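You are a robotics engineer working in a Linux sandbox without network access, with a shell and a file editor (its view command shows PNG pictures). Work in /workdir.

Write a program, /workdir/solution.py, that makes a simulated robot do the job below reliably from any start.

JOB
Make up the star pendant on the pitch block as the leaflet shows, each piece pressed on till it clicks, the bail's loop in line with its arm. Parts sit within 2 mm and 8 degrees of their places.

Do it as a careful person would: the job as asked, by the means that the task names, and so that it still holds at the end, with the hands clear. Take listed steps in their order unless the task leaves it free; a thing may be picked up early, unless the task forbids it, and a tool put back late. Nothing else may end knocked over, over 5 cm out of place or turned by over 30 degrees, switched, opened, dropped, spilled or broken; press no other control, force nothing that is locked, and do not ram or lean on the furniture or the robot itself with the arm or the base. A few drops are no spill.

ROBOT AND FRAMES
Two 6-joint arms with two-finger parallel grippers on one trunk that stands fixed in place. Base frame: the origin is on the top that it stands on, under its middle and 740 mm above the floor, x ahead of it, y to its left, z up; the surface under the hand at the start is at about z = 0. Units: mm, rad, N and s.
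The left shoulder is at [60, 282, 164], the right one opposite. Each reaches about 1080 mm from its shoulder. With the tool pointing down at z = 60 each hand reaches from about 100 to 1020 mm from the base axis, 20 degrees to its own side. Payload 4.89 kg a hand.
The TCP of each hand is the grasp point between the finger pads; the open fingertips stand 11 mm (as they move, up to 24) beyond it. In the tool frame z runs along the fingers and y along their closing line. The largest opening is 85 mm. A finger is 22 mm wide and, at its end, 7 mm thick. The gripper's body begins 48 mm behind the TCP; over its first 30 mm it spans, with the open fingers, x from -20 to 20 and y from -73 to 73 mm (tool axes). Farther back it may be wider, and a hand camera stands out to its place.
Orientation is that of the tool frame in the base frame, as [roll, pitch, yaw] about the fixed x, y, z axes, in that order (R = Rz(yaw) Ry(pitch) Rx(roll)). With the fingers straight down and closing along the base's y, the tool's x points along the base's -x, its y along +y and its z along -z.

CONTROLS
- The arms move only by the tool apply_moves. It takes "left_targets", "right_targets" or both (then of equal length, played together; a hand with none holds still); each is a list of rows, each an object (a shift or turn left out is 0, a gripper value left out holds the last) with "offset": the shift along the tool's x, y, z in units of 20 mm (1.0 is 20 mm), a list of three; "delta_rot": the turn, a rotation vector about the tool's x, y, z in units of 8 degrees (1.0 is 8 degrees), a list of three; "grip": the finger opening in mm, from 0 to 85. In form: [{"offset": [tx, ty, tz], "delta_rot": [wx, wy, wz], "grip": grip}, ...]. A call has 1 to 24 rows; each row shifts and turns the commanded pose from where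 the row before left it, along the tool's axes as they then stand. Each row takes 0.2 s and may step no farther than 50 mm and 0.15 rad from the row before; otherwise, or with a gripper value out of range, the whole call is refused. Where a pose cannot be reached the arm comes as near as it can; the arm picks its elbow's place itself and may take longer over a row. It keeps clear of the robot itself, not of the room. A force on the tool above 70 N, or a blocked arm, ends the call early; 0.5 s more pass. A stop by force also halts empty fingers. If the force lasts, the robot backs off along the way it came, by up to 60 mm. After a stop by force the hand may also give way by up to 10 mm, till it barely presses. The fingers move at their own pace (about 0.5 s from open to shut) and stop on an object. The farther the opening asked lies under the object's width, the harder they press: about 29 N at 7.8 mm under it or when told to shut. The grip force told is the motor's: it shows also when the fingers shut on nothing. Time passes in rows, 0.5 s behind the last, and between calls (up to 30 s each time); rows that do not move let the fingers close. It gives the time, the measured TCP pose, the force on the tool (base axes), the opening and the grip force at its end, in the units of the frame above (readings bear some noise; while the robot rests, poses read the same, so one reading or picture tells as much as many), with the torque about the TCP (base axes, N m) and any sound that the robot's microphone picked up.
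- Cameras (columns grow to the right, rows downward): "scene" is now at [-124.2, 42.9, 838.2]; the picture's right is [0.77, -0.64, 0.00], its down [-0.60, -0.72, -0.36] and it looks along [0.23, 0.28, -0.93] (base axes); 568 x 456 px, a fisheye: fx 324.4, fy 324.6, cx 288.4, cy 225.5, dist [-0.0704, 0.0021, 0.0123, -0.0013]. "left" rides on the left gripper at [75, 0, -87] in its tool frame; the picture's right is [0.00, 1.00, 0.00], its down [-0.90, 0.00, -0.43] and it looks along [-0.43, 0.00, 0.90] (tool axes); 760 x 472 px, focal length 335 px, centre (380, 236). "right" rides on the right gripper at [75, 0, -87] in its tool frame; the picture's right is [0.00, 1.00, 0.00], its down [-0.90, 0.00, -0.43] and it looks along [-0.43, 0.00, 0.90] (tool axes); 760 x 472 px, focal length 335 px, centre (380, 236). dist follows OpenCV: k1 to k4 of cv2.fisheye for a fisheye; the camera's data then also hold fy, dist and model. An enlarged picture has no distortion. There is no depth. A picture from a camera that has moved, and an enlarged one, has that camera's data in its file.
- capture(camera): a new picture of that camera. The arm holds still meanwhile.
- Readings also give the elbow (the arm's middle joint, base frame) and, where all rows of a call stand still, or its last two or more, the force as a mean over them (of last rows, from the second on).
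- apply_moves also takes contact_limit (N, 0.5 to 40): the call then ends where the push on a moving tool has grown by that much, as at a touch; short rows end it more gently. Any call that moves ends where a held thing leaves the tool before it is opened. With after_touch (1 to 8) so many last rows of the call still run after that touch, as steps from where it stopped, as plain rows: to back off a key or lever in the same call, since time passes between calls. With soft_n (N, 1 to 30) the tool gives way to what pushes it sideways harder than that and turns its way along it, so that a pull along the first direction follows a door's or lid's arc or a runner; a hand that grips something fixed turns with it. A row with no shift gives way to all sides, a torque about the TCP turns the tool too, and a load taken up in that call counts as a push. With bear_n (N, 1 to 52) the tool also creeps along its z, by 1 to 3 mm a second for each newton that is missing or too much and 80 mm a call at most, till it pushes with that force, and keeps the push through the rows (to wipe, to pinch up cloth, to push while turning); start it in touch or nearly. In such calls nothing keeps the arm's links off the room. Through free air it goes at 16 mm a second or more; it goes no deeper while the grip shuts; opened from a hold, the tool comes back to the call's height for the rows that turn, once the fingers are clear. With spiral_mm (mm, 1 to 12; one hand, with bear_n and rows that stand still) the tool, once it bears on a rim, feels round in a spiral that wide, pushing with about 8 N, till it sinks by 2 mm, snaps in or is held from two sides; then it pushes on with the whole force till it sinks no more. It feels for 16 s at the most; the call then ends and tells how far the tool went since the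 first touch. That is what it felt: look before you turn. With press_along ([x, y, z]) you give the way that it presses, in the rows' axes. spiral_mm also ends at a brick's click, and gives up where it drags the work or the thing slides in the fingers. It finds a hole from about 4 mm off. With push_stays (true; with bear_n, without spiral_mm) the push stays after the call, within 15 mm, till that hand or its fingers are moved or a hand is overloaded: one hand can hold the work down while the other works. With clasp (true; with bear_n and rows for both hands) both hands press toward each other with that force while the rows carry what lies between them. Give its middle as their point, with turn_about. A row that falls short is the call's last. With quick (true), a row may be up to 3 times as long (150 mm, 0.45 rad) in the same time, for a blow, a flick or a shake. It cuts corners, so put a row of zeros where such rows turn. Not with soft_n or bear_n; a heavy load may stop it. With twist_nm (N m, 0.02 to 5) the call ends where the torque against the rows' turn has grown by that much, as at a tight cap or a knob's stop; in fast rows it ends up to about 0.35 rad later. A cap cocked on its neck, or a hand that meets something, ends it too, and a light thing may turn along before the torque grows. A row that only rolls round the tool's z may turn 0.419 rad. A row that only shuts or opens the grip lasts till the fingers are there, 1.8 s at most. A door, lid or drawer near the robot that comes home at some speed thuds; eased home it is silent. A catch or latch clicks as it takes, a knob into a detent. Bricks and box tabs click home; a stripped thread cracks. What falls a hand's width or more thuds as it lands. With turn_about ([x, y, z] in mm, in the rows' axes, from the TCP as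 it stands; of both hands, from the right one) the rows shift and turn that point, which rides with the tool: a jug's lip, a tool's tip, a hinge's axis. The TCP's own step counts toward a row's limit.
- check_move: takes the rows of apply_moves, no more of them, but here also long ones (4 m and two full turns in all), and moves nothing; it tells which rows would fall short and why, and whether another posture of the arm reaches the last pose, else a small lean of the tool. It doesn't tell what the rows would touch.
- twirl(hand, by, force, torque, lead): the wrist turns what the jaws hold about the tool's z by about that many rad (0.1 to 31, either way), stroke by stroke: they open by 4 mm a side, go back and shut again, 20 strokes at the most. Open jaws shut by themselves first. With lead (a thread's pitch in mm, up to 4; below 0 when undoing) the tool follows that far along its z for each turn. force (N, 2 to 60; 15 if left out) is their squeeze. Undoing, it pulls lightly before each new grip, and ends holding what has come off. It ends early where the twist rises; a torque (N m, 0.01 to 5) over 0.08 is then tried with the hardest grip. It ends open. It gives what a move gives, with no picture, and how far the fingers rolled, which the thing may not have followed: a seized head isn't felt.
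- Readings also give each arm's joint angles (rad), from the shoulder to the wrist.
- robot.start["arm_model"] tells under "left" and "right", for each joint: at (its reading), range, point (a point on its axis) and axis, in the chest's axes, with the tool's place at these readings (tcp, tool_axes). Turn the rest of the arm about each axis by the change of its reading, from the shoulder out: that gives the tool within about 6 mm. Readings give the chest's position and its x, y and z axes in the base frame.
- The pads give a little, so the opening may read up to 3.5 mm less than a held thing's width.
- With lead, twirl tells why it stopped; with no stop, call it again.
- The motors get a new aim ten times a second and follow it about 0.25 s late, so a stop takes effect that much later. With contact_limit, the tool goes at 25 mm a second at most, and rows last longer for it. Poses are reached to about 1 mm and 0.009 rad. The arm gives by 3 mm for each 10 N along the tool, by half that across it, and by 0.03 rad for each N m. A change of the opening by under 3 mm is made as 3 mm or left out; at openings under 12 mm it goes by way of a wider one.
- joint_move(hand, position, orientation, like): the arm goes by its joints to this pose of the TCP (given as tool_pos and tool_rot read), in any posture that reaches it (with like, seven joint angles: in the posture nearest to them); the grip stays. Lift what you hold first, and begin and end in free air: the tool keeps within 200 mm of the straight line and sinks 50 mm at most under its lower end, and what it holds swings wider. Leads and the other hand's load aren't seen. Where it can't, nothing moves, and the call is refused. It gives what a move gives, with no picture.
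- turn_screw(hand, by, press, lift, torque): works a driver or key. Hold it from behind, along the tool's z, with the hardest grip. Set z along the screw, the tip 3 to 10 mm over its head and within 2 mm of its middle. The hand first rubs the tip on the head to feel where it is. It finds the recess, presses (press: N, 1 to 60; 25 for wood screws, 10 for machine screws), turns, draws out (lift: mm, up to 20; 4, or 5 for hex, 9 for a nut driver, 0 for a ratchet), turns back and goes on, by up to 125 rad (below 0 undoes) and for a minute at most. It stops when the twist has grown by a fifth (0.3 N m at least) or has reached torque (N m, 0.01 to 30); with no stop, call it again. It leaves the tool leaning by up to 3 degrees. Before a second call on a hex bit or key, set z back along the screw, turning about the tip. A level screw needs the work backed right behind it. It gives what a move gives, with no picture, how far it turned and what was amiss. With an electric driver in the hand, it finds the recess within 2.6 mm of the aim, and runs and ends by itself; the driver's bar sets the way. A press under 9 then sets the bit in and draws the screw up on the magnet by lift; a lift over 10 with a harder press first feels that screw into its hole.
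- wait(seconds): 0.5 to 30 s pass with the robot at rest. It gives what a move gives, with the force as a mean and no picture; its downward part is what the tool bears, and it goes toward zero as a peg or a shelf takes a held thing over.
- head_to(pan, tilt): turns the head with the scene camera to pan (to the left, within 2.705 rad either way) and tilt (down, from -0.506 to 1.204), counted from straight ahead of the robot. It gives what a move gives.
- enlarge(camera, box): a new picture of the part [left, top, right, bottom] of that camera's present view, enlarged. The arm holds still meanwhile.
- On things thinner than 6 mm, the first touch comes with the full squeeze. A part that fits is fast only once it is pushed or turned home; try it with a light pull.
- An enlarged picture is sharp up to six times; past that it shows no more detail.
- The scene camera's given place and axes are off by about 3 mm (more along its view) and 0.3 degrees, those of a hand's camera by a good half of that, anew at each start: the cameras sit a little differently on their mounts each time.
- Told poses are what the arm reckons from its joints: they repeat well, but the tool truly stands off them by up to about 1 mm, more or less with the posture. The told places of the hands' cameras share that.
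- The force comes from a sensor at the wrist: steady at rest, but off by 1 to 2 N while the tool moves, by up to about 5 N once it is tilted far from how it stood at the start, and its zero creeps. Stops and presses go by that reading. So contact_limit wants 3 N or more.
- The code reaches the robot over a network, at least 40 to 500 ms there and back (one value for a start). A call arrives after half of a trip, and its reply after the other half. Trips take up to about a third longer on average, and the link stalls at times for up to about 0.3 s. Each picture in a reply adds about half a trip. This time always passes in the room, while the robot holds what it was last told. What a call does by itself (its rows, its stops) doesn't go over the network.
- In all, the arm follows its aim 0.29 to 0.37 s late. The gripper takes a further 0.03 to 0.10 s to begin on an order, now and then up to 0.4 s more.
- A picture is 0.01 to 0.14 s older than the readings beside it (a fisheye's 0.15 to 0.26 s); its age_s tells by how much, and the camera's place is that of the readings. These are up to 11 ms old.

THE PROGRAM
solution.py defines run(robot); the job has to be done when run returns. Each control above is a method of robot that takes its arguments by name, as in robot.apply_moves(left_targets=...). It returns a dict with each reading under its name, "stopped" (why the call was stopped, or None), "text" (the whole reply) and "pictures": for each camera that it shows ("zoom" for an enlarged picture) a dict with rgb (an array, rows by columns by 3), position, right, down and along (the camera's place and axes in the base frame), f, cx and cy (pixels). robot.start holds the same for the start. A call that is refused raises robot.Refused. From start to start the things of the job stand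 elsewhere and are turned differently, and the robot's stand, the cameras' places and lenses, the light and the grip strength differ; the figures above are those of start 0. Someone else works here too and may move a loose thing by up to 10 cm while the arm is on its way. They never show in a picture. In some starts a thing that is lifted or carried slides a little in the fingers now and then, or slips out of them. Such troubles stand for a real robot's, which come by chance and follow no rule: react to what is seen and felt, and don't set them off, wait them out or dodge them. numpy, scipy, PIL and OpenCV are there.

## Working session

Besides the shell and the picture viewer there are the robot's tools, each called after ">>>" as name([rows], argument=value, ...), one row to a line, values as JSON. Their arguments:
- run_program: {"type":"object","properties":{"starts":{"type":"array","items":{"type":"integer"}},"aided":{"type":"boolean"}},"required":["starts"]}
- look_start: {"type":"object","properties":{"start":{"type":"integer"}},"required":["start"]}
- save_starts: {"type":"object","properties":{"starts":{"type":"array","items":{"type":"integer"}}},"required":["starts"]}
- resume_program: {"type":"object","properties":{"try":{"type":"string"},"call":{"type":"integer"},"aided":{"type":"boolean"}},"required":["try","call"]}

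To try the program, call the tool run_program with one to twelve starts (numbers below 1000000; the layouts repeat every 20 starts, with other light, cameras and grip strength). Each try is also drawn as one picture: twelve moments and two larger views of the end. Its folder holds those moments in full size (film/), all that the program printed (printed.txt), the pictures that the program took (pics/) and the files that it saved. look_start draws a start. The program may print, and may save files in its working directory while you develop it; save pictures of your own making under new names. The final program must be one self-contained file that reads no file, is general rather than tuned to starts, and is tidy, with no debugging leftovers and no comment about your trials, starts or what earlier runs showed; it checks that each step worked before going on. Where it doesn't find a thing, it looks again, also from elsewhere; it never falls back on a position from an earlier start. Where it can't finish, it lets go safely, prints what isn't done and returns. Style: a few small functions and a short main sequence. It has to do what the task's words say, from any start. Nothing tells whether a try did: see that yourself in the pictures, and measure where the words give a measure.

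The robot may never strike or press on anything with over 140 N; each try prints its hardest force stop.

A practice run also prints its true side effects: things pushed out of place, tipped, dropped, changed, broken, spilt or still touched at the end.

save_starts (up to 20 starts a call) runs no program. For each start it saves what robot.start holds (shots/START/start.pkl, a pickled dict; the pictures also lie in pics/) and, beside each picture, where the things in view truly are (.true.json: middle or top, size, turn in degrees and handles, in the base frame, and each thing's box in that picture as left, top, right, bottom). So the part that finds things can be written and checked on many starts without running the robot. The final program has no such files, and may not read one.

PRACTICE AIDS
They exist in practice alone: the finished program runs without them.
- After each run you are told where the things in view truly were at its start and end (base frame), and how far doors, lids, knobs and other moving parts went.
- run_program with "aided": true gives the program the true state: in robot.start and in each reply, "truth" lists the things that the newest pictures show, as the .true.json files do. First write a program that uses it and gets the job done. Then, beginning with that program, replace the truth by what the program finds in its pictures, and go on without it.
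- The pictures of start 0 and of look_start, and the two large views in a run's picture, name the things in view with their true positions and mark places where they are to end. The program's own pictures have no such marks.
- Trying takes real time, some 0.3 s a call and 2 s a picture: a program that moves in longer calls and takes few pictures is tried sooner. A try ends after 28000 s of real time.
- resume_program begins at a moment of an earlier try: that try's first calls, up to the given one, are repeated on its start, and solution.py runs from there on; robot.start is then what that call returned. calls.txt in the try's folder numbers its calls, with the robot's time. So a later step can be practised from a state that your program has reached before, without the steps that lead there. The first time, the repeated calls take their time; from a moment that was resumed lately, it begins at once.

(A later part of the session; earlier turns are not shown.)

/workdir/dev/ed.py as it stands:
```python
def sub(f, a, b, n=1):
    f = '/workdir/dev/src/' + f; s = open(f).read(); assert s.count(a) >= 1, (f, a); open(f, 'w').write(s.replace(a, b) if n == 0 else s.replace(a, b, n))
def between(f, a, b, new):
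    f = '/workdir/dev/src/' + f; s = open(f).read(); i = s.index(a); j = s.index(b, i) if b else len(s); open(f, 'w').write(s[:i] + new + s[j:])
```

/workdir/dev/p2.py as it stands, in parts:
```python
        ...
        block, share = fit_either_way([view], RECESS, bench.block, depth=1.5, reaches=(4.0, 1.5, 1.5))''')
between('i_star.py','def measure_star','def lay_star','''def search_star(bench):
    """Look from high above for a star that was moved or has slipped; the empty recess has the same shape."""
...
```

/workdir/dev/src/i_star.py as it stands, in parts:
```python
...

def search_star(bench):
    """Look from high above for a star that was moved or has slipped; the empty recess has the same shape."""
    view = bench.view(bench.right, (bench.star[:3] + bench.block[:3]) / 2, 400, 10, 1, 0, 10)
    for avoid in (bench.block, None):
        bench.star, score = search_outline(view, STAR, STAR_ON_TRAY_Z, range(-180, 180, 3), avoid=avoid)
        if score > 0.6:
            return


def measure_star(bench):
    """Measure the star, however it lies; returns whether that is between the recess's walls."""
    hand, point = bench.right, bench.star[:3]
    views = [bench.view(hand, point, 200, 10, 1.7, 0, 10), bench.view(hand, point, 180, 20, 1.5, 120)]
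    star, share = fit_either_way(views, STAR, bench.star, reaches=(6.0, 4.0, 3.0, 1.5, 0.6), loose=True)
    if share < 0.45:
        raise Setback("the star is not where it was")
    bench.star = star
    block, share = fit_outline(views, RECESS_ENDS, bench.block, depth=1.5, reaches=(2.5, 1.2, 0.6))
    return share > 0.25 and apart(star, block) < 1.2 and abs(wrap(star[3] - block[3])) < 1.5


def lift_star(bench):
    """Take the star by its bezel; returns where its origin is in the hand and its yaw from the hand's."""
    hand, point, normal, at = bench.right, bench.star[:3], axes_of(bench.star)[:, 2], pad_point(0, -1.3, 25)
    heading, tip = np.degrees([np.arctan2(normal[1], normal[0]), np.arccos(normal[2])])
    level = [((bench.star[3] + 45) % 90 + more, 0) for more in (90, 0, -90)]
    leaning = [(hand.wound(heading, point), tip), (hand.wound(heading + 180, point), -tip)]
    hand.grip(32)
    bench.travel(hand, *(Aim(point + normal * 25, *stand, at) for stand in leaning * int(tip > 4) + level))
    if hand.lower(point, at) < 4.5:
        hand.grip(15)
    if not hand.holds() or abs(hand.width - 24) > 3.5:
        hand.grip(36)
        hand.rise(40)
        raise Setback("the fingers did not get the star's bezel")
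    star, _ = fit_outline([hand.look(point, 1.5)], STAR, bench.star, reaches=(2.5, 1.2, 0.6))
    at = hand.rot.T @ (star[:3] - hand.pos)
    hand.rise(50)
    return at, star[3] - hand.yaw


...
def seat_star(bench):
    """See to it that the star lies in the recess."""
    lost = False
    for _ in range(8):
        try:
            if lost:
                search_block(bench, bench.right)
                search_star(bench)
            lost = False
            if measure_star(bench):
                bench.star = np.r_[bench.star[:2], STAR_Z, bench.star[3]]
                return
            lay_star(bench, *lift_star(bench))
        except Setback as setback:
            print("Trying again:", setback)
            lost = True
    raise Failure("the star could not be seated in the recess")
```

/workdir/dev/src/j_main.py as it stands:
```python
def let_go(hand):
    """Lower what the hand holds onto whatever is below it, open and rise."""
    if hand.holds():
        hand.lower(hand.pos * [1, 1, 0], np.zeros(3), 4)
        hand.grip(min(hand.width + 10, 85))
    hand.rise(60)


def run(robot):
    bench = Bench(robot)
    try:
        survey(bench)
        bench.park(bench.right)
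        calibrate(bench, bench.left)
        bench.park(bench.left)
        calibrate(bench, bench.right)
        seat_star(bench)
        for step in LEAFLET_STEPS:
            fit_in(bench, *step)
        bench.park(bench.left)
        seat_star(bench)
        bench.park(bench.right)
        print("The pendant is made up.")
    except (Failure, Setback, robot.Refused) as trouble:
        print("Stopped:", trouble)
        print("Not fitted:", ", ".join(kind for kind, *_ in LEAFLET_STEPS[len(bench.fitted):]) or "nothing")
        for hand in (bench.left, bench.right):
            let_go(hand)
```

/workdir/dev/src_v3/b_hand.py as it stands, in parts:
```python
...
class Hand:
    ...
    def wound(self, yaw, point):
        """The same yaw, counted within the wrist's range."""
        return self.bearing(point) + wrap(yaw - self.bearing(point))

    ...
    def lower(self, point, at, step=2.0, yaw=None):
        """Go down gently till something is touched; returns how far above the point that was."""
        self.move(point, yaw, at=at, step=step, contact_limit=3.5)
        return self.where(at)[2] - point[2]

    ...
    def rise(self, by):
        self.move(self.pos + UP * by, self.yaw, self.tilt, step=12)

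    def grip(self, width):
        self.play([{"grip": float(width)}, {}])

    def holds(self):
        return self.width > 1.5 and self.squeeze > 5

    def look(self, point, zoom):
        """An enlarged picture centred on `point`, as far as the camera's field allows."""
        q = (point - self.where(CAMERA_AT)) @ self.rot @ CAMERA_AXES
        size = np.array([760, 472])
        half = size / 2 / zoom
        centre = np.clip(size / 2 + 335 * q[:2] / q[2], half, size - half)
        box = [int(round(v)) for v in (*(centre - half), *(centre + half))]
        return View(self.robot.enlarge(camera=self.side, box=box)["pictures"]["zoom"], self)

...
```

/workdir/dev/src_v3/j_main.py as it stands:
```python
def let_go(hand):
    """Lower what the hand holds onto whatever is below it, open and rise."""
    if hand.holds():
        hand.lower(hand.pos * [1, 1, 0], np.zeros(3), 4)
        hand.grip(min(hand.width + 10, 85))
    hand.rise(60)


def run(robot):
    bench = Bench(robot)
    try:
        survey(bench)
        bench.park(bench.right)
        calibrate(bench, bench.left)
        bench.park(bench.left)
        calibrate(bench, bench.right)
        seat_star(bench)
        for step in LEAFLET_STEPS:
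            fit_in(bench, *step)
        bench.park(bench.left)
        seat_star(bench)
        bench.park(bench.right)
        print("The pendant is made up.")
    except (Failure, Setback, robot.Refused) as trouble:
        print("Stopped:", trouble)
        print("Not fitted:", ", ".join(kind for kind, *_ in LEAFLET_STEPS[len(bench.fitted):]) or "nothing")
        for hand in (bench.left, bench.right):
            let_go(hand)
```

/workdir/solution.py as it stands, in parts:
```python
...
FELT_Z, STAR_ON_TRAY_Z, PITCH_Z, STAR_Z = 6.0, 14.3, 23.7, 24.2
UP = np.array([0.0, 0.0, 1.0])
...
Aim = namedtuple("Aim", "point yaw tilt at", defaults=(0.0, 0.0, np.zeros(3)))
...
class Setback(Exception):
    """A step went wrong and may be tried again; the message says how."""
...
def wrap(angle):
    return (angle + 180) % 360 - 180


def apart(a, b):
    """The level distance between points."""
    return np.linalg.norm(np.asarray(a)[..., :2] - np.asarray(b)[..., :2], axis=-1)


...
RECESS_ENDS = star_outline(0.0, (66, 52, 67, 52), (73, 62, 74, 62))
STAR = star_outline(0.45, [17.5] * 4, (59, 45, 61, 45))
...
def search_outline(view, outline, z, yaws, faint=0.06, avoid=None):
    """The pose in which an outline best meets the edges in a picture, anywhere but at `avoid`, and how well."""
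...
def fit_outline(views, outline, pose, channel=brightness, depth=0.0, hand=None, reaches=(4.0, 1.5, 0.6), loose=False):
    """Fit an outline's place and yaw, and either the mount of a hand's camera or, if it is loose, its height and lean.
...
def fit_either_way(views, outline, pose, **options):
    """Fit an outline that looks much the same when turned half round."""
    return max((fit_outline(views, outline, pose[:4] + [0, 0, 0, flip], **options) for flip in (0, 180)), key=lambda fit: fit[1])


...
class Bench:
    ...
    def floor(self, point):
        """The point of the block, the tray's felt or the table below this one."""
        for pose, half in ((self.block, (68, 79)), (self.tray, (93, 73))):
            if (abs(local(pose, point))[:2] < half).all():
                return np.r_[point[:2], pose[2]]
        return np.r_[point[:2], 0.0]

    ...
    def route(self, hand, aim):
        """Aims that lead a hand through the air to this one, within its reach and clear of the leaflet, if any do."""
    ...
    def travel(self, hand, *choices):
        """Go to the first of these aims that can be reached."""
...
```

```bash
cd /workdir/dev && cat src/d_shapes.py src/e_bench.py
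```

```text
# The small pieces

def lathe(profile, metal):
    """Surface points of a turned part: rows of place, normal and whether it is polished metal."""
    rows = []
    for a, b in zip(np.array(profile, float)[:-1], np.array(profile, float)[1:]):
        outward, upward = unit(b - a)[::-1] * [1, -1]
        for r, z in np.linspace(a, b, int(np.linalg.norm(b - a) / 0.12) + 1, endpoint=False):
            angles = np.linspace(0, 2 * np.pi, int(r * 50) + 1, endpoint=False)
            x, y = np.cos(angles), np.sin(angles)
            rows.append(np.column_stack([r * x, r * y, z + 0 * x, outward * x, outward * y, upward + 0 * x, metal + 0 * x]))
    return np.vstack(rows).astype(np.float32)


def arc(radius, height, z, start=0, end=90, middle=0):
    angles = np.radians(np.linspace(start, end, 25))
    return list(zip(middle + radius * np.cos(angles), z + height * np.sin(angles)))


def cup(radius, height, top=0):
    return lathe(BORE + [(radius - 0.5, 0), (radius, 0.5), (radius, height - 0.4), (radius - 0.4, height), (top, height)], 1)


BALL_RADIUS, BALL_CENTRE = 4.95, 3.75
BORE = [(0, 4), (1.15, 4), (1.15, 1), (2.15, 0)]
LOOP = lathe(arc(1.35, 1.35, 0, -180, 180, 4.7), 1)[:, [2, 1, 0, 5, 4, 3, 6]] + np.float32([0, 0, 12.6, 0, 0, 0, 0])
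SETTING = np.vstack([cup(6, 7.5, 5.2), lathe(arc(5.2, 4.7, 7.5), 0)])
SHAPES = {
    "amethyst": lathe([(0, 0), (9.5, 0), (10.3, 0.8)] + arc(10.3, 6.15, 10.2), 0),
    "garnet": SETTING,
    "turquoise": SETTING,
    "moonstone": np.vstack([cup(4.92, 7.85, 4.3), lathe(arc(4.3, 4.25, 7.85), 0)]),
    "ball": lathe(BORE + arc(BALL_RADIUS, BALL_RADIUS, BALL_CENTRE, -49.2), 1),
    "bail": np.vstack([cup(4.12, 7.7), LOOP]),
}
RESTS = {"amethyst": (0, 90, 169, 180), "ball": (0,), "bail": (0, 101)}
SILVER = ("moonstone", "ball", "bail")


def colour_of(kind):
    return "silver" if kind in SILVER else kind


def cloud(piece):
    """A thinned set of the piece's surface points."""
    return SHAPES[piece.kind][::61, :3] @ lean(piece.heading, piece.tip).T + piece.base


def tints(rgb):
    """How much each pixel shows each stone's colour, from 0 to 1; the picture's usual brightness is 1."""
    red, green, blue = cv2.GaussianBlur(rgb, (0, 0), 1.0).transpose(2, 0, 1)
    excess = {"garnet": red - 2.2 * np.maximum(green, blue), "turquoise": np.minimum(green, blue) - 1.5 * red,
              "amethyst": np.minimum(red, blue) - 1.4 * green}
    return {colour: np.clip(20 * more / (red + green + blue + 0.3), 0, 1) for colour, more in excess.items()}


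def spots_in(view):
    """Places that may be pieces: small patches of a stone's colour, and small bright ones."""
    grid, rgb = view.plan(9.0, 240, 0.5)
    inside = ndimage.minimum_filter(np.isfinite(rgb[..., 0]), 9)
    rgb = np.nan_to_num(rgb) / np.median(rgb[inside], 0).mean()
    maps = {colour: cv2.morphologyEx(image, cv2.MORPH_TOPHAT, np.ones((51, 51))) for colour, image in tints(rgb).items()}
    white, lines = (rgb * np.float32([1, 1, 1.1])).min(-1), 0
    for angle in range(0, 180, 15):
        end = np.rint(25 * turn("z", angle)[:2, 0]).astype(int)
        line = cv2.line(np.zeros((51, 51), np.uint8), tuple(25 - end), tuple(25 + end), 1)
        lines = np.maximum(lines, cv2.morphologyEx(white, cv2.MORPH_OPEN, line))
    maps["silver"] = np.clip(white - lines - 0.1, 0, 0.6)
    spots = []
    for colour, image in maps.items():
        image = cv2.GaussianBlur(image * inside, (0, 0), 10 if colour == "amethyst" else 6)
        peaks = (image == ndimage.maximum_filter(image, 17)) & (image > (0.03 if colour == "silver" else 0.1))
        spots += [Spot(colour, point, strength) for point, strength in zip(grid[peaks], image[peaks])]
    return spots


def sharp_edges(image, blur, faint):
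    """Directions of the sharp edges, as doubled angles; faint ones count nearly as much as strong ones."""
    field, strength = edge_field(cv2.GaussianBlur(image, (0, 0), blur) - cv2.GaussianBlur(image, (0, 0), 2.5 * blur))
    return field / (ndimage.maximum_filter(strength, 7) + faint ** 2)[..., None]


def features(view, colour):
    """A close-up's edges and its patches of this colour, at half size."""
    image = np.log(view.rgb + 15)
    patches = image[..., 2] if colour == "silver" else tints(view.rgb / np.median(view.rgb))[colour] + image[..., 0] / 50
    return [cv2.resize(part, (380, 236), interpolation=cv2.INTER_AREA) for part in (sharp_edges(image, 1.1, 0.008), patches)]


def sketch(view, piece):
    """The features that a piece would show, and the corner of that part of the halved picture.

    Polished metal is pale where it mirrors the room above the table."""
    shape, axes, eye = SHAPES[piece.kind], lean(piece.heading, piece.tip), unit(view.origin - piece.base)
    shape = shape[shape[:, 3:6] @ (axes.T @ eye) > -0.1]
    shape = shape[np.argsort(shape[:, :3] @ (axes.T @ eye))]
    normals, metal = shape[:, 3:6] @ axes.T, shape[:, 6]
    pale = (2 * (normals @ eye) * normals[:, 2] - eye[2] > -0.25) * (piece.kind in SILVER)
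    pixels = np.rint((view.project(shape[:, :3] @ axes.T + piece.base) - 0.5) / 2).astype(int)
    corner = pixels.min(0) - 10
    shade, patches = np.zeros((2, *(pixels.max(0) - corner + 11)[::-1]), np.float32)
    columns, rows = (pixels - corner).T
    shade[rows, columns], patches[rows, columns] = 2 - metal + 0.7 * normals @ eye, np.maximum(1 - metal, pale)
    return sharp_edges(shade, 0.7, 0.06), patches, corner


def match(views, seen, guesses, side, up, step):
    """The guess that best meets the features seen when shifted within `side` and `up`: its score and the piece."""
    across, upward = np.arange(-side, side + 1e-6, step), np.arange(-up, up + 1e-6, step)
    shifts = np.stack(np.meshgrid(across, across, upward), -1).reshape(len(across), -1, 3)
    moves = [(view.project(guesses[0].base + shifts) - view.project(guesses[0].base)) / 2 for view in views]
    best = -np.inf, None
    for guess in guesses:
        total = 0
        for view, (seen_edges, seen_patches), move in zip(views, seen, moves):
            edges, patches, corner = sketch(view, guess)
            scores = cv2.matchTemplate(seen_edges, edges, cv2.TM_CCORR) - 0.12 * np.linalg.norm(edges, axis=-1).sum()
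            scores += 60 * cv2.matchTemplate(seen_patches, patches, cv2.TM_CCOEFF_NORMED)
            total += cv2.remap(scores, (move + corner).astype(np.float32), None, cv2.INTER_CUBIC, borderValue=-99) / len(views)
        if total.max() > best[0]:
            best = total.max(), guess._replace(base=guess.base + shifts.reshape(-1, 3)[total.argmax()])
    return best


def resting(kind, heading, tip, point):
    """A piece that lies on the floor at this point."""
    points = SHAPES[kind][:, :3] @ lean(heading, tip).T
    return Piece(kind, point - [*(points.min(0) + points.max(0))[:2] / 2, points[:, 2].min()], heading, tip)


def middle(piece):
    """The point of the floor under the middle of a piece."""
    return piece.base - resting(piece.kind, piece.heading, piece.tip, np.zeros(3)).base


def fit_piece(views, seen, kind, point):
    """How a piece of this kind would lie near this point of the floor: its score and the piece."""
    guesses = [resting(kind, heading, tip, point) for tip in RESTS.get(kind, (0, 90))
               for heading in (range(0, 360, 15) if 0 < tip < 180 else range(0, 180, 15) if kind == "bail" else [0])]
    _, rough = match(views, seen, guesses, 8, 1.25, 0.25)
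    swings = np.arange(-9, 10, 1.5) if 0 < rough.tip < 180 or kind == "bail" else [0]
    return match(views, seen, [resting(kind, rough.heading + swing, rough.tip, middle(rough)) for swing in swings], 0.8, 0.6, 0.05)


def flat_edges(view, centre, axes):
    """For each of these axes of a ball, how plainly a view shows the rims of its flat and of its bore."""
    image = np.log(view.rgb + 15).mean(-1)
    slopes = np.dstack(np.gradient(cv2.GaussianBlur(image, (0, 0), 1) - cv2.GaussianBlur(image, (0, 0), 2))[::-1])
    slopes /= ndimage.maximum_filter(np.linalg.norm(slopes, axis=-1), 5)[..., None] + 0.015
    eye, total = unit(view.origin - centre), 0
    near = unit(eye - axes * (axes @ eye)[:, None])
    for radius, side in [(radius, side) for radius in (3.31, 2.13) for side in (0, 2.1, -2.1)]:
        swing = side + np.linspace(-0.9, 0.9, 30)[:, None, None]
        pixels = view.project(centre - BALL_CENTRE * axes + radius * (np.cos(swing) * near + np.sin(swing) * np.cross(axes, near)))
        normals = unit(np.gradient(pixels, axis=0))[..., ::-1] * [1, -1]
        falls = [(cv2.remap(slopes, np.float32(pixels + normals * off), None, cv2.INTER_LINEAR) * normals).sum(-1).mean(0)
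                 for off in np.linspace(-4, 4, 13)]
        in_sight = axes @ eye < (0.3 if radius > 3 and not side else -0.3)
        total += np.where(in_sight, np.abs(falls).max(0) - 0.285, 0)
    return total


def ball_attitude(views, ball):
    """A ball shows its flat only when it has tipped over."""
    leans = [(heading, tip) for tip in range(69, 180, 8) for heading in np.arange(0, 360, 4 / np.sin(np.radians(tip)))]
    axes = np.array([lean(*pair)[:, 2] for pair in leans])
    scores = np.mean([flat_edges(view, ball.base + UP * BALL_CENTRE, axes) for view in views], 0)
    return Piece("ball", ball.base, *leans[scores.argmax()]) if scores.max() > 0.08 else ball


def identify(views, colour, point):
    """The piece that the close-ups show near this point of the floor, if any."""
    seen = [features(view, colour) for view in views]
    score, piece = max((fit_piece(views, seen, kind, point) for kind in (SILVER if colour == "silver" else [colour])), key=lambda fit: fit[0])
    if score > 22:
        centre = np.r_[middle(piece)[:2], point[2]]
        piece = ball_attitude(views, piece) if piece.kind == "ball" else piece
        return resting(piece.kind, piece.heading, piece.tip, centre)

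# The bench: what stands where, and how the hands get about on it

PARKS = {"left": np.array([540.0, 300, 500]), "right": np.array([330.0, -300, 300])}


def gripper_gap(obstacles, pose, width, opening):
    """How far a hand with its TCP in this pose stays from the obstacles while it shuts from `opening` to `width`."""
    tip, half = pad_point(0, 0, opening)[2], opening / 2
    boxes = np.array([[-11, 11, width / 2, half + 7.5, tip - 6.3, tip], [-11.5, 11.5, width / 2, half + 14, -27, tip - 6.3],
                      [-20, 20, -99, max(62, half + 35), -80, -20], [-50, 50, -99, 50, -300, -80],
                      [40, 100, -99, 45, -115, -70]])
    inside = (obstacles - pose[0]) @ pose[1]
    inside[:, 1] = abs(inside[:, 1])
    return np.maximum(boxes[:, ::2] - inside[:, None], inside[:, None] - boxes[:, 1::2]).max(-1).min(initial=99)


def rim(pose, half_x, half_y, z):
    return placed([*pose[:2], z, pose[3]], rectangle(half_x, half_y)[0])


def ring(centre, radius, height):
    return centre + UP * height + radius * turn("z", np.arange(0, 360, 10))[:, :, 0]


def local(pose, point):
    """A point of the base frame in the frame of a thing with this pose."""
    return (point - pose[:3]) @ turn("z", pose[3])


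class Bench:
    """Where things stand, as last seen."""

    def __init__(self, robot):
        self.left, self.right = Hand(robot, "left"), Hand(robot, "right")
        self.block = self.star = self.tray = self.leaflet = None
        self.spots, self.examined, self.fitted, self.last_left = [], [], [], None

    def floor(self, point):
        """The point of the block, the tray's felt or the table below this one."""
        for pose, half in ((self.block, (68, 79)), (self.tray, (93, 73))):
            if (abs(local(pose, point))[:2] < half).all():
                return np.r_[point[:2], pose[2]]
        return np.r_[point[:2], 0.0]

    def seat(self, x, y):
        """Where the base of a piece comes to sit at this place of the star."""
        return placed(self.star, [x, y, 0])

    def leaflet_faces(self):
        along, up = (part.ravel() for part in np.meshgrid(np.arange(-216, 217, 12), np.arange(0, 266, 12)))
        return placed(self.leaflet, np.vstack([np.column_stack([96 + side * 96 * (1 - up / 265), along, up]) for side in (-1, 1)]))

    def known(self, point):
        """What close-ups have shown near this point: a list of pieces, with None for nothing."""
        return [piece for there, piece in self.examined
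                if (apart(cloud(piece), point).min() < 2.5 if piece else apart(there, point) < 4)]

    def forget(self, point, within=5):
        self.examined = [(there, piece) for there, piece in self.examined if apart(middle(piece) if piece else there, point) > within]

    def leave_at(self, point):
        """Note where a piece is about to be let go, to look for it there first."""
        self.last_left = point
        self.forget(point, 25)

    def obstacles(self, own):
        """Points of all that stands round the points `own`, without the piece that is there."""
        pins = [(x, y, 4) for x in (-63, -21, 21, 63) for y in (-42, 0, 42)]
        parts = [self.leaflet_faces(), placed(self.tray, pins), rim(self.block, 67, 78, 24), ring(self.seat(0, 0), 12.5, 6)]
        parts += [rim(self.tray, 89 + more, 69 + more, 13) for more in (0, 3, 6)]
        parts += [ring(self.seat(x, y), 1, 4) for _, x, y in LEAFLET_STEPS[1:]]
        parts += [cloud(Piece(kind, self.seat(x, y), self.star[3], 0)) for kind, x, y in self.fitted]
        for spot in self.spots:
            if apart(own, spot.point).min() > 2.5:
                known = self.known(spot.point)
                if known and known[-1]:
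                    parts.append(cloud(known[-1]))
                elif not known and spot.strength > 0.1:
                    size = (11, 17) if spot.colour == "amethyst" else (6.5, 12)
                    parts += [ring(self.floor(spot.point), size[0] * share, size[1]) for share in (0.5, 1)]
        points = np.vstack(parts)
        return points[apart(points, own[0]) < 330]

    def route(self, hand, aim):
        """Aims that lead a hand through the air to this one, within its reach and clear of the leaflet, if any do."""
        here, faces = Aim(hand.where(aim.at), hand.yaw, hand.tilt, aim.at), self.leaflet_faces()
        top, back = max(here.point[2], aim.point[2]), turn("z", self.leaflet[3]) @ [-100, 0, 20]
        over = [end._replace(point=np.r_[end.point[:2], top]) for end in (here, aim)]
        nearer = [end._replace(point=end.point + back) for end in (here, aim)]
        upright = [here._replace(point=here.point + UP * 30, tilt=0), Aim(np.r_[270, hand.foot[1] / 4, 150], aim.yaw)]
        needed = min(4, gripper_gap(faces, (hand.pos, hand.rot), 0, hand.width) - 1)
        for via in ([], over, nearer, upright):
            if all(gripper_gap(faces, pose, 0, hand.width) > needed for pose in hand.path([*via, aim])) and hand.reaches(*via, aim):
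                return [*via, aim]

    def travel(self, hand, *choices):
        """Go to the first of these aims that can be reached."""
        for aim in choices:
            if route := self.route(hand, aim):
                if stopped := hand.follow(route) or apart(hand.where(aim.at), aim.point) > 3 and hand.follow([aim]):
                    raise Setback(stopped)
                return
        raise Setback(f"the {hand.side} hand has no way to its next place")

    def view(self, hand, point, distance, aside, zoom, yaw=0.0, tilt=0.0):
        """A picture of a point from this side, or else from the nearest side that is open."""
        at = sight_point(distance, aside)
        self.travel(hand, *(Aim(point, yaw + swing, tilt, at) for swing in (0, 30, -30, 60, -60, 100, -100)))
        return hand.look(point, zoom)

    def park(self, hand):
        if np.linalg.norm(hand.pos - PARKS[hand.side]) > 10:
            hand.rise(max(120 - hand.pos[2], 0))
            self.travel(hand, Aim(PARKS[hand.side]))
```

```bash
cd /workdir/dev && cat src/f_looking.py src/g_grasps.py
```

```text
# Looking for things

def survey(bench):
    """Find the block, the star, the tray and the leaflet from high above."""
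    hand = bench.right
    for each in (bench.left, hand):
        each.move([*each.pos[:2], 390])
    bench.left.move(PARKS["left"], 0)
    for stand in ([275, 100, 360], [300, 0, 420], [300, 180, 420]):
        hand.move(stand, 0)
        view = hand.look_down(1)
        bench.block, block = search_outline(view, PITCH, PITCH_Z, range(-180, 180, 3))
        bench.star, star = search_outline(view, STAR, STAR_ON_TRAY_Z, range(-180, 180, 3), avoid=bench.block)
        bench.tray, tray = search_outline(view, FELT, FELT_Z, range(-180, 0, 2))
        bench.leaflet, leaflet = search_outline(view, LEAFLET_FOOT, 0, range(-40, 41), 0.2)
        if min(block, star, tray) > 0.55 and leaflet > 0.3:
            return
    raise Failure("the block, the star, the tray and the leaflet were not all found")


def search_block(bench, hand):
    """Look from high above for the block, which is no longer where it was."""
    for shift in (0, 60):
        view = bench.view(hand, bench.block[:3] + [shift, 0, 0], 360, 3, 1, 0, 3)
        pose, score = search_outline(view, PITCH, PITCH_Z, bench.block[3] + np.arange(-60, 61, 2))
        if score > 0.45:
            bench.block = pose
            return
    raise Setback("the block was not found again")


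def calibrate(bench, hand):
    """Measure how the camera sits on the hand from views of the empty recess all round."""
    for _ in range(4):
        point = bench.block[:3]
        view = bench.view(hand, point, 230, 15, 1.8, 0, 15)
        block, share = fit_either_way([view], RECESS, bench.block, depth=1.5, reaches=(4.0, 1.5, 1.5))
        if share > 0.5:
            stands = [(175, 22, -150), (170, 5, -75), (175, 22, 0), (230, 10, 0), (175, 22, 75), (170, 5, 150)]
            views = [bench.view(hand, point, distance, aside, distance / 130, hand.bearing(point) + swing)
                     for distance, aside, swing in stands]
            hand.mount = np.zeros(6)
            bench.block, share = fit_outline(views, RECESS, block, depth=1.5, hand=hand)
            if min(fit_outline([view], RECESS, bench.block, depth=1.5, reaches=[0.6])[1] for view in views) > 0.3:
                return
        search_block(bench, hand)
    raise Failure("the recess could not be measured")


def measure_tray(bench, view):
    tray, share = fit_outline([view], FELT, bench.tray, darkness, reaches=(9, 4, 1.5))
    if share < 0.7:
        rough, _ = search_outline(bench.right.look_down(1), FELT, FELT_Z, bench.tray[3] + np.arange(-60, 61, 2))
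        tray, share = fit_outline([view], FELT, rough, darkness, reaches=(9, 4, 1.5))
    if share > 0.4:
        bench.tray = tray


def scan(bench, centre, yaw=0, tilt=14):
    """Note the spots in a view of this point, except those of the leaflet and of what is fitted."""
    try:
        view = bench.view(bench.right, centre, 400, 14, 2.15, yaw, tilt)
    except Setback:
        return []
    if apart(view.origin, bench.tray) < 20:
        measure_tray(bench, view)
    spots = [spot._replace(point=view.lift(view.project(spot.point), bench.floor(spot.point)[2] + 6)) for spot in spots_in(view)]
    fitted = [bench.seat(x, y) for _, x, y in bench.fitted]
    stones = [spot.point for spot in spots if spot.colour != "silver" and spot.strength > 0.3]
    bench.spots = []
    for spot in sorted(spots, key=lambda spot: -spot.strength):
        behind, along, _ = local(bench.leaflet, spot.point)
        taken = fitted + stones * (spot.colour == "silver")
        if (behind < -1 or abs(along) > 225) and all(apart(spot.point, other) > 8 for other in taken):
            bench.spots.append(spot)
    return bench.spots


def likely_spots(bench, colour):
    """Spots of this colour in view after view: first where a piece was last left, then clear ones, then any.

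    The views come from several sides, since a polished face that mirrors a lamp shows no colour."""
    if (centre := bench.last_left) is not None:
        bench.last_left = None
        yield from [spot for spot in scan(bench, centre * [1, 1, 0]) if spot.colour == colour and apart(spot.point, centre) < 25][:2]
        yield Spot(colour, centre, 1)
    for fussy, *stand in ((True, 0, 14), (True, -60, -6), (False, 0, 14), (False, 130, -6), (False, -60, -6)):
        for shift in ((0, 0, 0), (60, -200, 0), (0, 200, 0), (-110, -30, 0), (110, -60, 0), (-110, 170, 0)):
            spots = scan(bench, bench.tray[:3] + shift, *stand)
            spots = [spot for spot in spots if spot.colour == colour and apart(spot.point, bench.tray) < 370]
            if fussy:
                spots = [spot for spot in spots if spot.strength > 0.1 and abs(local(bench.block, spot.point))[:2].max() > 58]
            yield from spots[:14]
        bench.examined = []


def viewpoints(bench, point, at, count):
    """Aims, well apart, at which the camera can come close and see the point unhidden."""
    hand, obstacles, worth = bench.right, bench.obstacles(point[None]), {}
    for yaw in hand.bearing(point) + np.arange(-150, 151, 15):
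        ray = attitude(yaw) @ unit(CAMERA_AT - at)
        along = (obstacles - point) @ ray
        hidden = np.linalg.norm(obstacles - point - along[:, None] * ray, axis=1)[along > 0].min(initial=8)
        if gripper_gap(obstacles, tool_pose(point, yaw, 0, at), 0, 30) > 6:
            worth[yaw] = hidden - abs(yaw - hand.yaw) / 200
    chosen = []
    for yaw in sorted(worth, key=worth.get, reverse=True):
        if len(chosen) < count and all(abs(wrap(yaw - other)) >= 100 for other in chosen) and bench.route(hand, Aim(point, yaw, 0, at)):
            chosen.append(yaw)
            yield Aim(point, yaw, 0, at)


def examine(bench, spot):
    """Take close-ups of a spot, one from straight above, and tell what lies there."""
    floor, views = bench.floor(spot.point), []
    point = floor + UP * 6
    for distance, aside, count in ((160, 0, 1), (180, 27, 2)):
        for aim in viewpoints(bench, point, sight_point(distance, aside), count):
            bench.travel(bench.right, aim)
            views.append(bench.right.look(point, 6))
    piece = identify(views, spot.colour, floor) if views else None
    if piece and any(apart(middle(piece), bench.seat(x, y)) < 6 for _, x, y in bench.fitted):
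        piece = None
    bench.examined.append((point, piece))
    return piece


def find(bench, kind):
    """A loose piece of this kind, measured just now."""
    bench.right.grip(30)
    for spot in likely_spots(bench, colour_of(kind)):
        known = bench.known(spot.point)
        if not known or known[-1] and known[-1].kind == kind:
            piece = examine(bench, spot)
            if piece and piece.kind == kind:
                return piece
    raise Failure(f"no loose {kind} was found")


# Choosing a grasp

WIDTHS = {"amethyst": 20.6, "garnet": 12.0, "turquoise": 12.0, "moonstone": 9.85, "ball": 9.9, "bail": 8.2}
TIP_HEIGHTS = {"amethyst": [7.7], "ball": [1.6], "bail": [9.7]}
LOOP_THICKNESS, STEEPEST_TILT = 4.0, 68.0
ASIDE_YAW = -65.0  # a hand that leans this way keeps its wrist from the wall behind the table


def all_round(bench):
    """Yaws in small steps, among them those along the tray's walls."""
    return bench.tray[3] + np.arange(0, 360, 7.5)


def setting_grasps(bench, piece):
    """Grasps, with their costs, in which a standing piece can go on the star; `at` is the piece's base."""
    bail = piece.kind == "bail"
    width = LOOP_THICKNESS if bail else WIDTHS[piece.kind]
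    return [(Grasp(piece.base, yaw, 0, pad_point(x, -height, width), width), abs(x - 2) / 10 + height / 5)
            for yaw in ((piece.heading + 90, piece.heading - 90) if bail else all_round(bench))
            for x in (0, 2, 4, 6, 7, 8) for height in TIP_HEIGHTS.get(piece.kind, (2, 4.8))]


def righting_grasps(bench, piece):
    """Grasps in which tilting the hand turns a fallen piece toward upright."""
    width, yaws = WIDTHS[piece.kind], [piece.heading + 180]
    if piece.kind == "bail":
        level, x, depth, tilt = 3.5, 8.5, 3.0, -11
    elif piece.tip > 150:
        level, x, depth, tilt, yaws = 6.3, -3.3, 3.0, -22, all_round(bench)
    else:
        level, x, depth, tilt = 4.0, -9.7, min(width / 2 - 1.6, 5), 0
    point = piece.base + level * lean(piece.heading, piece.tip)[:, 2]
    return [(Grasp(point, yaw, tilt, pad_point(x, depth, width), width), abs(wrap(yaw - piece.heading - 180)) / 200) for yaw in yaws]


def carrying_grasps(bench, piece):
    """Any grasps that are good enough to carry a piece to a roomier place; a leaning hand reaches nearer to its arm's foot."""
    points, options = cloud(piece), []
    body = piece.base + 4 * lean(piece.heading, piece.tip)[:, 2]
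    floor, top = points[:, 2].min(), points[:, 2].max()
    heights = (1.6, 4.8, 7.6) if top - floor > 11.5 and piece.kind != "bail" else (1.6,)
    for yaw in all_round(bench):
        seen = (points - body) @ attitude(yaw)
        for x, tilt in [(x, 0) for x in (-8, -6, -3, 0, 3, 6, 8)] + [(-6, 10), (-6, 20)]:
            across = seen[abs(seen[:, 0] + x) < 11, 1]
            point, width = body + attitude(yaw)[:, 1] * (across.max() + across.min()) / 2, np.ptp(across)
            for height in heights:
                at = pad_point(x, point[2] - floor - height - (11 + x) * np.sin(np.radians(tilt)), width)
                options.append((Grasp(point, yaw, tilt, at, width), width / 5 + abs(x) / 20 + height / 5 + tilt / 5))
    return options


def room(obstacles, grasp, spare=4):
    """The gap that a grasp leaves when the fingers are opened by `spare` more than the piece needs."""
    return gripper_gap(obstacles, tool_pose(*grasp[:4]), grasp.width, max(grasp.width + spare, 12))


def choose(bench, piece, options, daring):
    """The best of these grasps that has room and is within reach, if any; `daring` mixes chance into the choice."""
    hand, obstacles = bench.right, bench.obstacles(cloud(piece))
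    obstacles = obstacles[apart(obstacles, piece.base) < np.where(obstacles[:, 2] < 45, 40, 200)]
    ranked, too_far = [], set()
    for grasp, cost in options:
        grasp = grasp._replace(yaw=hand.wound(grasp.yaw, grasp.point))
        swing, gap = abs(grasp.yaw - hand.bearing(grasp.point)), room(obstacles, grasp)
        if swing < 168 and gap > 0.8:
            ranked.append((cost - min(gap, 3) + swing / 500 + daring * np.random.rand(), grasp))
    for _, grasp in sorted(ranked, key=lambda option: option[0]):
        if (key := (grasp.yaw // 30, grasp.tilt)) not in too_far and hand.reaches(Aim(*grasp[:4])):
            return grasp
        too_far.add(key)


def free_place(bench, hand, yaw, tilt):
    """A point of the bare table with room round it for the hand and for later grasps."""
    home = np.array([380, -310, 0] if hand is bench.right else [180, 0, 0])
    points = [home + [x, y, 0.0] for x in range(-40, 21, 20) for y in range(-80, 61, 20)]
    obstacles = bench.obstacles(home[None] + [0, 0, 999])

    def worth(point):
        gap = gripper_gap(obstacles, tool_pose(point, yaw, tilt, pad_point(-11, 0, 20)), 0, 35)
        return min(apart(obstacles, point).min(), gap + 30, 50) - apart(point, home) / 10 - 99 * bench.floor(point)[2]

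    return max(points, key=worth)
```

```bash
cd /workdir/dev && cat src/h_steps.py; cat lg2.sh; cat ed.py; cat build.sh
```

```text
# Handling the pieces

def pick(bench, piece, grasp):
    """Take a piece and lift it; returns the grasp as it turned out."""
    hand, obstacles = bench.right, bench.obstacles(cloud(piece))
    spare = next((spare for spare in (10, 7) if room(obstacles, grasp, spare) > 2), 4)
    hand.grip(max(grasp.width + spare, 12))
    bench.travel(hand, Aim(grasp.point + UP * 45, grasp.yaw, grasp.tilt, grasp.at))
    hand.move(grasp.point + UP * 22, at=grasp.at)
    bench.forget(middle(piece))
    if hand.lower(grasp.point, grasp.at) > 1.3:
        hand.rise(45)
        raise Setback(f"the fingers met something above the {piece.kind}")
    hand.grip(0)
    at = hand.rot.T @ (grasp.point - hand.pos) * [1, 0, 1]
    hand.rise(45)
    if not hand.holds():
        raise Setback(f"the fingers did not get the {piece.kind}")
    return grasp._replace(at=at)


def set_down(bench, hand, at, height, yaw=ASIDE_YAW, tilt=0.0):
    """Put what the hand holds on a free place; `at` will be at most about `height` above the table."""
    point = free_place(bench, hand, yaw, tilt)
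    bench.leave_at(point)
    bench.travel(hand, Aim(point + UP * (height + 50), yaw, max(hand.tilt, 0), at))
    hand.move(point + UP * (height + 25), tilt=tilt, at=at)
    hand.move(point + UP * (height + 6), at=at, step=10)
    hand.lower(point - UP * 3, at, 0.6)
    hand.grip(hand.width + 12)
    hand.rise(40)
    hand.move(point + UP * 80, tilt=0, at=at)


def free_hands(bench):
    """Put down what a hand still holds after a setback, and get the left one out of the way."""
    for hand in (bench.left, bench.right):
        if hand.pos[2] < 70:
            hand.rise(30)
        if hand.holds():
            set_down(bench, hand, pad_point(0, 0, hand.width), 10)
        if hand is bench.left:
            bench.park(hand)


def height_of(piece, grasp, tilt):
    """How high the grasp's point is when the piece touches the table with the hand at this tilt."""
    return -((cloud(piece) - grasp.point) @ attitude(grasp.yaw, grasp.tilt) @ attitude(0, tilt).T)[:, 2].min()


def stand_up(bench, piece, grasp):
    """Tilt the held piece toward upright and let it tip onto its base."""
    set_down(bench, bench.right, grasp.at, height_of(piece, grasp, STEEPEST_TILT), tilt=STEEPEST_TILT)


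def carry_aside(bench, piece, grasp):
    """Lay the held piece on a free place, pointing the way that suits its next grasp."""
    yaw = wrap(grasp.yaw - 150 - piece.heading) if 0 < piece.tip < 150 else ASIDE_YAW
    set_down(bench, bench.right, grasp.at, height_of(piece, grasp, grasp.tilt), np.clip(yaw, -140, 140), grasp.tilt)


def nudge(bench, piece):
    """Draw a piece that no grasp reaches toward more room, with the shut fingertips on its top."""
    hand, points = bench.right, cloud(piece)
    obstacles, top = bench.obstacles(points), points[points[:, 2].argmax()]
    low = obstacles[(obstacles[:, 2] > points[:, 2].min() + 5) & (obstacles[:, 2] < 45)]
    way = max(turn("z", all_round(bench))[:, :, 0], key=lambda way: min(apart(low, top + way * far).min() - far / 4 for far in (4, 12, 20)))
    yaw, at = max(((yaw, pad_point(x, 0, 0)) for yaw in hand.bearing(top) + np.arange(-150, 151, 15) for x in (-6, 0, 6)),
                  key=lambda pose: min(gripper_gap(obstacles, tool_pose(top, pose[0], 0, pose[1]), 0, 0), 2) + (attitude(pose[0]) @ pose[1]) @ way / 6)
    hand.grip(0)
    bench.travel(hand, Aim(top + UP * 40, yaw, 0, at))
    hand.move(top + UP * 6, at=at, step=12, contact_limit=4)
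    hand.lower(top - UP * 2, at, 0.4)
    hand.move(hand.pos + way * 22, step=2, contact_limit=10)
    hand.rise(45)


def roll_upright(bench, ball):
    """Roll a tipped ball onto its flat under a shut fingertip; returns whether there was room for that."""
    hand, obstacles, at = bench.right, bench.obstacles(cloud(ball)), pad_point(0, 0, 0, 3.5)
    top, way = middle(ball) + UP * 2 * BALL_RADIUS, turn("z", ball.heading)[:, 0] * BALL_RADIUS * -np.radians(ball.tip - 8)
    tops = top + way * np.linspace(0, 1, 5)[:, None]
    if apart(obstacles[obstacles[:, 2] > top[2] - 9.5, None], tops[1:]).min() < 6:
        return False
    for yaw in sorted(hand.wound(ball.heading + np.array([0, 180]), top), key=lambda yaw: abs(yaw - hand.bearing(top))):
        if min(gripper_gap(obstacles, tool_pose(2 * point - top - way / 2, yaw, 0, at), 0, 0) for point in tops) > 1.5:
            hand.grip(0)
            bench.travel(hand, Aim(top - way / 2 + UP * 25, yaw, 0, at))
            bench.leave_at(tops[-1])
            hand.lower(top - way / 2 + UP * 4, at, 4)
            if abs(hand.lower(top - way / 2 - UP * 3, at, 0.5) - 3) < 2.5:
                hand.play([{}] * 2 + [{"offset": list(hand.rot.T @ way / 180)}] * 18 + [{}], bear_n=4)
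            hand.rise(40)
            return True
    return False


def hand_over(bench, grasp):
    """Turn the bail upright in the air and take its loop in the left hand; returns where its base is in that hand."""
    left, right = bench.left, bench.right
    base, at = np.array([250.0, -170, 140]), pad_point(2, -10.5, LOOP_THICKNESS)
    socket = grasp.at - [3.5, 0, 0]
    bench.travel(right, Aim(base, -60, 0, socket))
    bench.travel(right, Aim(base, -60, 90, socket))
    left.grip(16)
    bench.travel(left, Aim(right.where(socket) + UP * 120, 30, 0, at))
    left.move(right.where(socket) + UP * 20, at=at, step=20)
    if left.lower(right.where(socket), at) < 2 and right.holds():
        left.grip(0)
    if not left.holds() or left.width > 7:
        left.grip(16)
        left.rise(60)
        raise Setback("the left hand did not get the bail's loop")
    right.grip(20)
    left.rise(40)
    right.move(right.pos - 70 * right.rot[:, 2])
    bench.park(right)
    return at


def hover(bench, hand, place, at):
    """Come to stand above a place of the star and measure the star from there; returns the place and the yaw for it."""
    for _ in range(5):
        outward = np.degrees(np.arctan2(place[1], place[0])) + bench.star[3] if any(place) else 0
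        point = bench.seat(*place)
        bench.travel(hand, Aim(point + UP * 26, hand.wound(outward, point), 0, at))
        star, share = fit_outline([hand.look_down(1.6)], STAR, bench.star)
        if share < 0.36:
            search_block(bench, hand)
            bench.star = np.r_[bench.block[:2], STAR_Z, bench.block[3]]
            continue
        swing = star[3] - bench.star[3]
        bench.star, bench.block = star, np.r_[star[:2], PITCH_Z, star[3]]
        if apart(bench.seat(*place), point) < 3:
            return bench.seat(*place), hand.yaw + swing
    raise Setback("the star could not be measured")


def press_top(bench, hand, kind, place):
    """Press on a piece that stands in its place with a shut fingertip."""
    at = pad_point(0 if kind == "amethyst" else 6, -SHAPES[kind][:, 2].max(), 0, 3.5)
    hand.grip(0)
    point, yaw = hover(bench, hand, place, at)
    hand.move(point + UP * 10, yaw, at=at, step=8)
    idle = hand.force
    if 0 < hand.lower(point - UP * 3, at, 0.7) < 6.5:
        hand.press((10, 20, 30, 38, 45, 45), idle)
    hand.rise(30)


def press_on(bench, hand, kind, place, at):
    """Put the held piece in its place and press till it clicks; `at` is its base."""
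    point, yaw = hover(bench, hand, place, at)
    if not hand.holds():
        raise Setback(f"the {kind} slipped out of the fingers")
    hand.clicked = False
    bench.leave_at(point)
    hand.lower(point + UP * 9, at, 4, yaw)
    idle, landing = hand.force, hand.lower(point, at, 0.7)
    if landing < 8:
        hand.press((8,), idle)
        if hand.where(at)[2] - point[2] > 2.5:
            hand.play([{}] * 4, bear_n=10, spiral_mm=3)
    if hand.where(at)[2] - point[2] < 2.5 and apart(hand.where(at), point) < 3:
        hand.press((8, 16, 24, 32, 32), idle)
    elif not hand.clicked:
        raise Setback(f"the {kind} did not go into its place")
    hand.grip(max(hand.width + 6, 12))
    hand.rise(30)
    if not hand.clicked:
        press_top(bench, hand, kind, place)
    if not hand.clicked:
        raise Setback(f"the {kind} did not click")
    bench.last_left = None


def make_room(bench, piece, daring):
    """Carry a piece to a free place or, where no grasp reaches it, draw it out."""
    if grasp := choose(bench, piece, carrying_grasps(bench, piece), daring):
        carry_aside(bench, piece, pick(bench, piece, grasp))
    else:
        nudge(bench, piece)


def advance(bench, kind, place, daring):
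    """Do the next thing that a piece of this kind needs; returns whether it now sits in its place."""
    piece = find(bench, kind)
    if kind == "ball" and piece.tip:
        if not roll_upright(bench, piece):
            make_room(bench, piece, daring)
    elif not (grasp := choose(bench, piece, (righting_grasps if piece.tip else setting_grasps)(bench, piece), daring)):
        make_room(bench, piece, daring)
    elif not piece.tip:
        press_on(bench, bench.right, kind, place, pick(bench, piece, grasp).at)
        return True
    elif kind == "bail":
        press_on(bench, bench.left, kind, place, hand_over(bench, pick(bench, piece, grasp)))
        return True
    else:
        stand_up(bench, piece, pick(bench, piece, grasp))
    return False


def fit_in(bench, kind, *place):
    setbacks = 0
    for _ in range(14):
        try:
            free_hands(bench)
            if advance(bench, kind, place, min(setbacks, 2)):
                return bench.fitted.append((kind, *place))
        except Setback as setback:
            print("Trying again:", setback)
            setbacks += 1
    raise Failure(f"the {kind} could not be fitted")


#!/bin/bash
/workdir/dev/lg.sh $1 | grep -v -e fit_outline -e ' grip ' -e 'TRUTH None' -e "fit_piece" | sed -e 's/ sil0.0[3-6]@[-0-9,]*//g; s/drilled silver //; s/ setting//' | cut -c1-200
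def sub(f, a, b, n=1):
    f = '/workdir/dev/src/' + f; s = open(f).read(); assert s.count(a) >= 1, (f, a); open(f, 'w').write(s.replace(a, b) if n == 0 else s.replace(a, b, n))
def between(f, a, b, new):
    f = '/workdir/dev/src/' + f; s = open(f).read(); i = s.index(a); j = s.index(b, i) if b else len(s); open(f, 'w').write(s[:i] + new + s[j:])
#!/bin/bash
cd /workdir/dev; cat src/[a-y]_*.py src/zdev.py "$@" > ../solution.py; python -m py_compile ../solution.py
```

```bash
cd /workdir/dev && cp -r src src_v4 && python - <<'E'
from ed import *
between('i_star.py','def search_star','def lift_star','''def search_star(bench):
    """Look from high above for a star that was moved or has slipped; the empty recess has the same shape."""
    centre = (bench.star[:3] + bench.block[:3]) / 2
    for shift, avoid in ((0, bench.block), (-100, bench.block), (80, bench.block), (0, None)):
        view = bench.view(bench.right, centre + [shift, 0, 0], 400, 10, 1, 0, 10)
        star, score = search_outline(view, STAR, STAR_ON_TRAY_Z, range(-180, 180, 3), avoid=avoid)
        if score > 0.6 or avoid is None:
            bench.star = star
            return


def measure_star(bench):
    """Measure the star, however it lies; returns whether that is on the recess's floor."""
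    hand, point = bench.right, bench.star[:3]
    views = [bench.view(hand, point, 200, 10, 1.7, 0, 10), bench.view(hand, point, 180, 20, 1.5, 120)]
    star, share = fit_either_way(views, STAR, bench.star, reaches=(6.0, 4.0, 3.0, 1.5, 0.6), loose=True)
    if share < (0.68 if apart(star, bench.block) < 3 else 0.45):
        raise Setback("the star is not where it was")
    bench.star = star
    block, share = fit_outline(views, RECESS_ENDS, bench.block, depth=1.5, reaches=(2.5, 1.2, 0.6))
    return share > 0.45 and apart(star, block) < 0.8 and abs(wrap(star[3] - block[3])) < 0.9 and star[2] < STAR_Z + 0.6


''')
sub('i_star.py','''    hand.grip(32)
    bench.travel(hand, *(Aim(point + normal * 25, *stand, at) for stand in leaning * int(tip > 4) + level))
''','''    over_block, swing = bench.block[:3] + UP * 35, bench.block[3] - bench.star[3]
    hand.grip(32)
    bench.travel(hand, *(Aim(point + normal * 25, yaw, tilt, at) for yaw, tilt in leaning * int(tip > 4) + level
                         if bench.route(hand, Aim(over_block, hand.wound(yaw + swing, over_block), 0, at))))
''')
sub('i_star.py','''            if lost:
                search_block''','''            if lost:
                bench.right.let_go()
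                search_block''')
between('j_main.py','def let_go','def run','')
sub('j_main.py','let_go(hand)','hand.let_go()')
sub('b_hand.py','''    def look(self, point, zoom):''','''    def let_go(self):
        """Lower what the hand holds onto whatever is below it, open and rise."""
        if self.holds():
            self.lower(self.pos * [1, 1, 0], np.zeros(3), 4)
            self.grip(min(self.width + 10, 85))
        self.rise(60)

    def look(self, point, zoom):''')
E
cat src/j_main.py; ./build.sh; wc ../solution.py
```

```text
def run(robot):
    bench = Bench(robot)
    try:
        survey(bench)
        bench.park(bench.right)
        calibrate(bench, bench.left)
        bench.park(bench.left)
        calibrate(bench, bench.right)
        seat_star(bench)
        for step in LEAFLET_STEPS:
            fit_in(bench, *step)
        bench.park(bench.left)
        seat_star(bench)
        bench.park(bench.right)
        print("The pendant is made up.")
    except (Failure, Setback, robot.Refused) as trouble:
        print("Stopped:", trouble)
        print("Not fitted:", ", ".join(kind for kind, *_ in LEAFLET_STEPS[len(bench.fitted):]) or "nothing")
        for hand in (bench.left, bench.right):
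            hand.let_go()


 1298  7972 63158 ../solution.py
```

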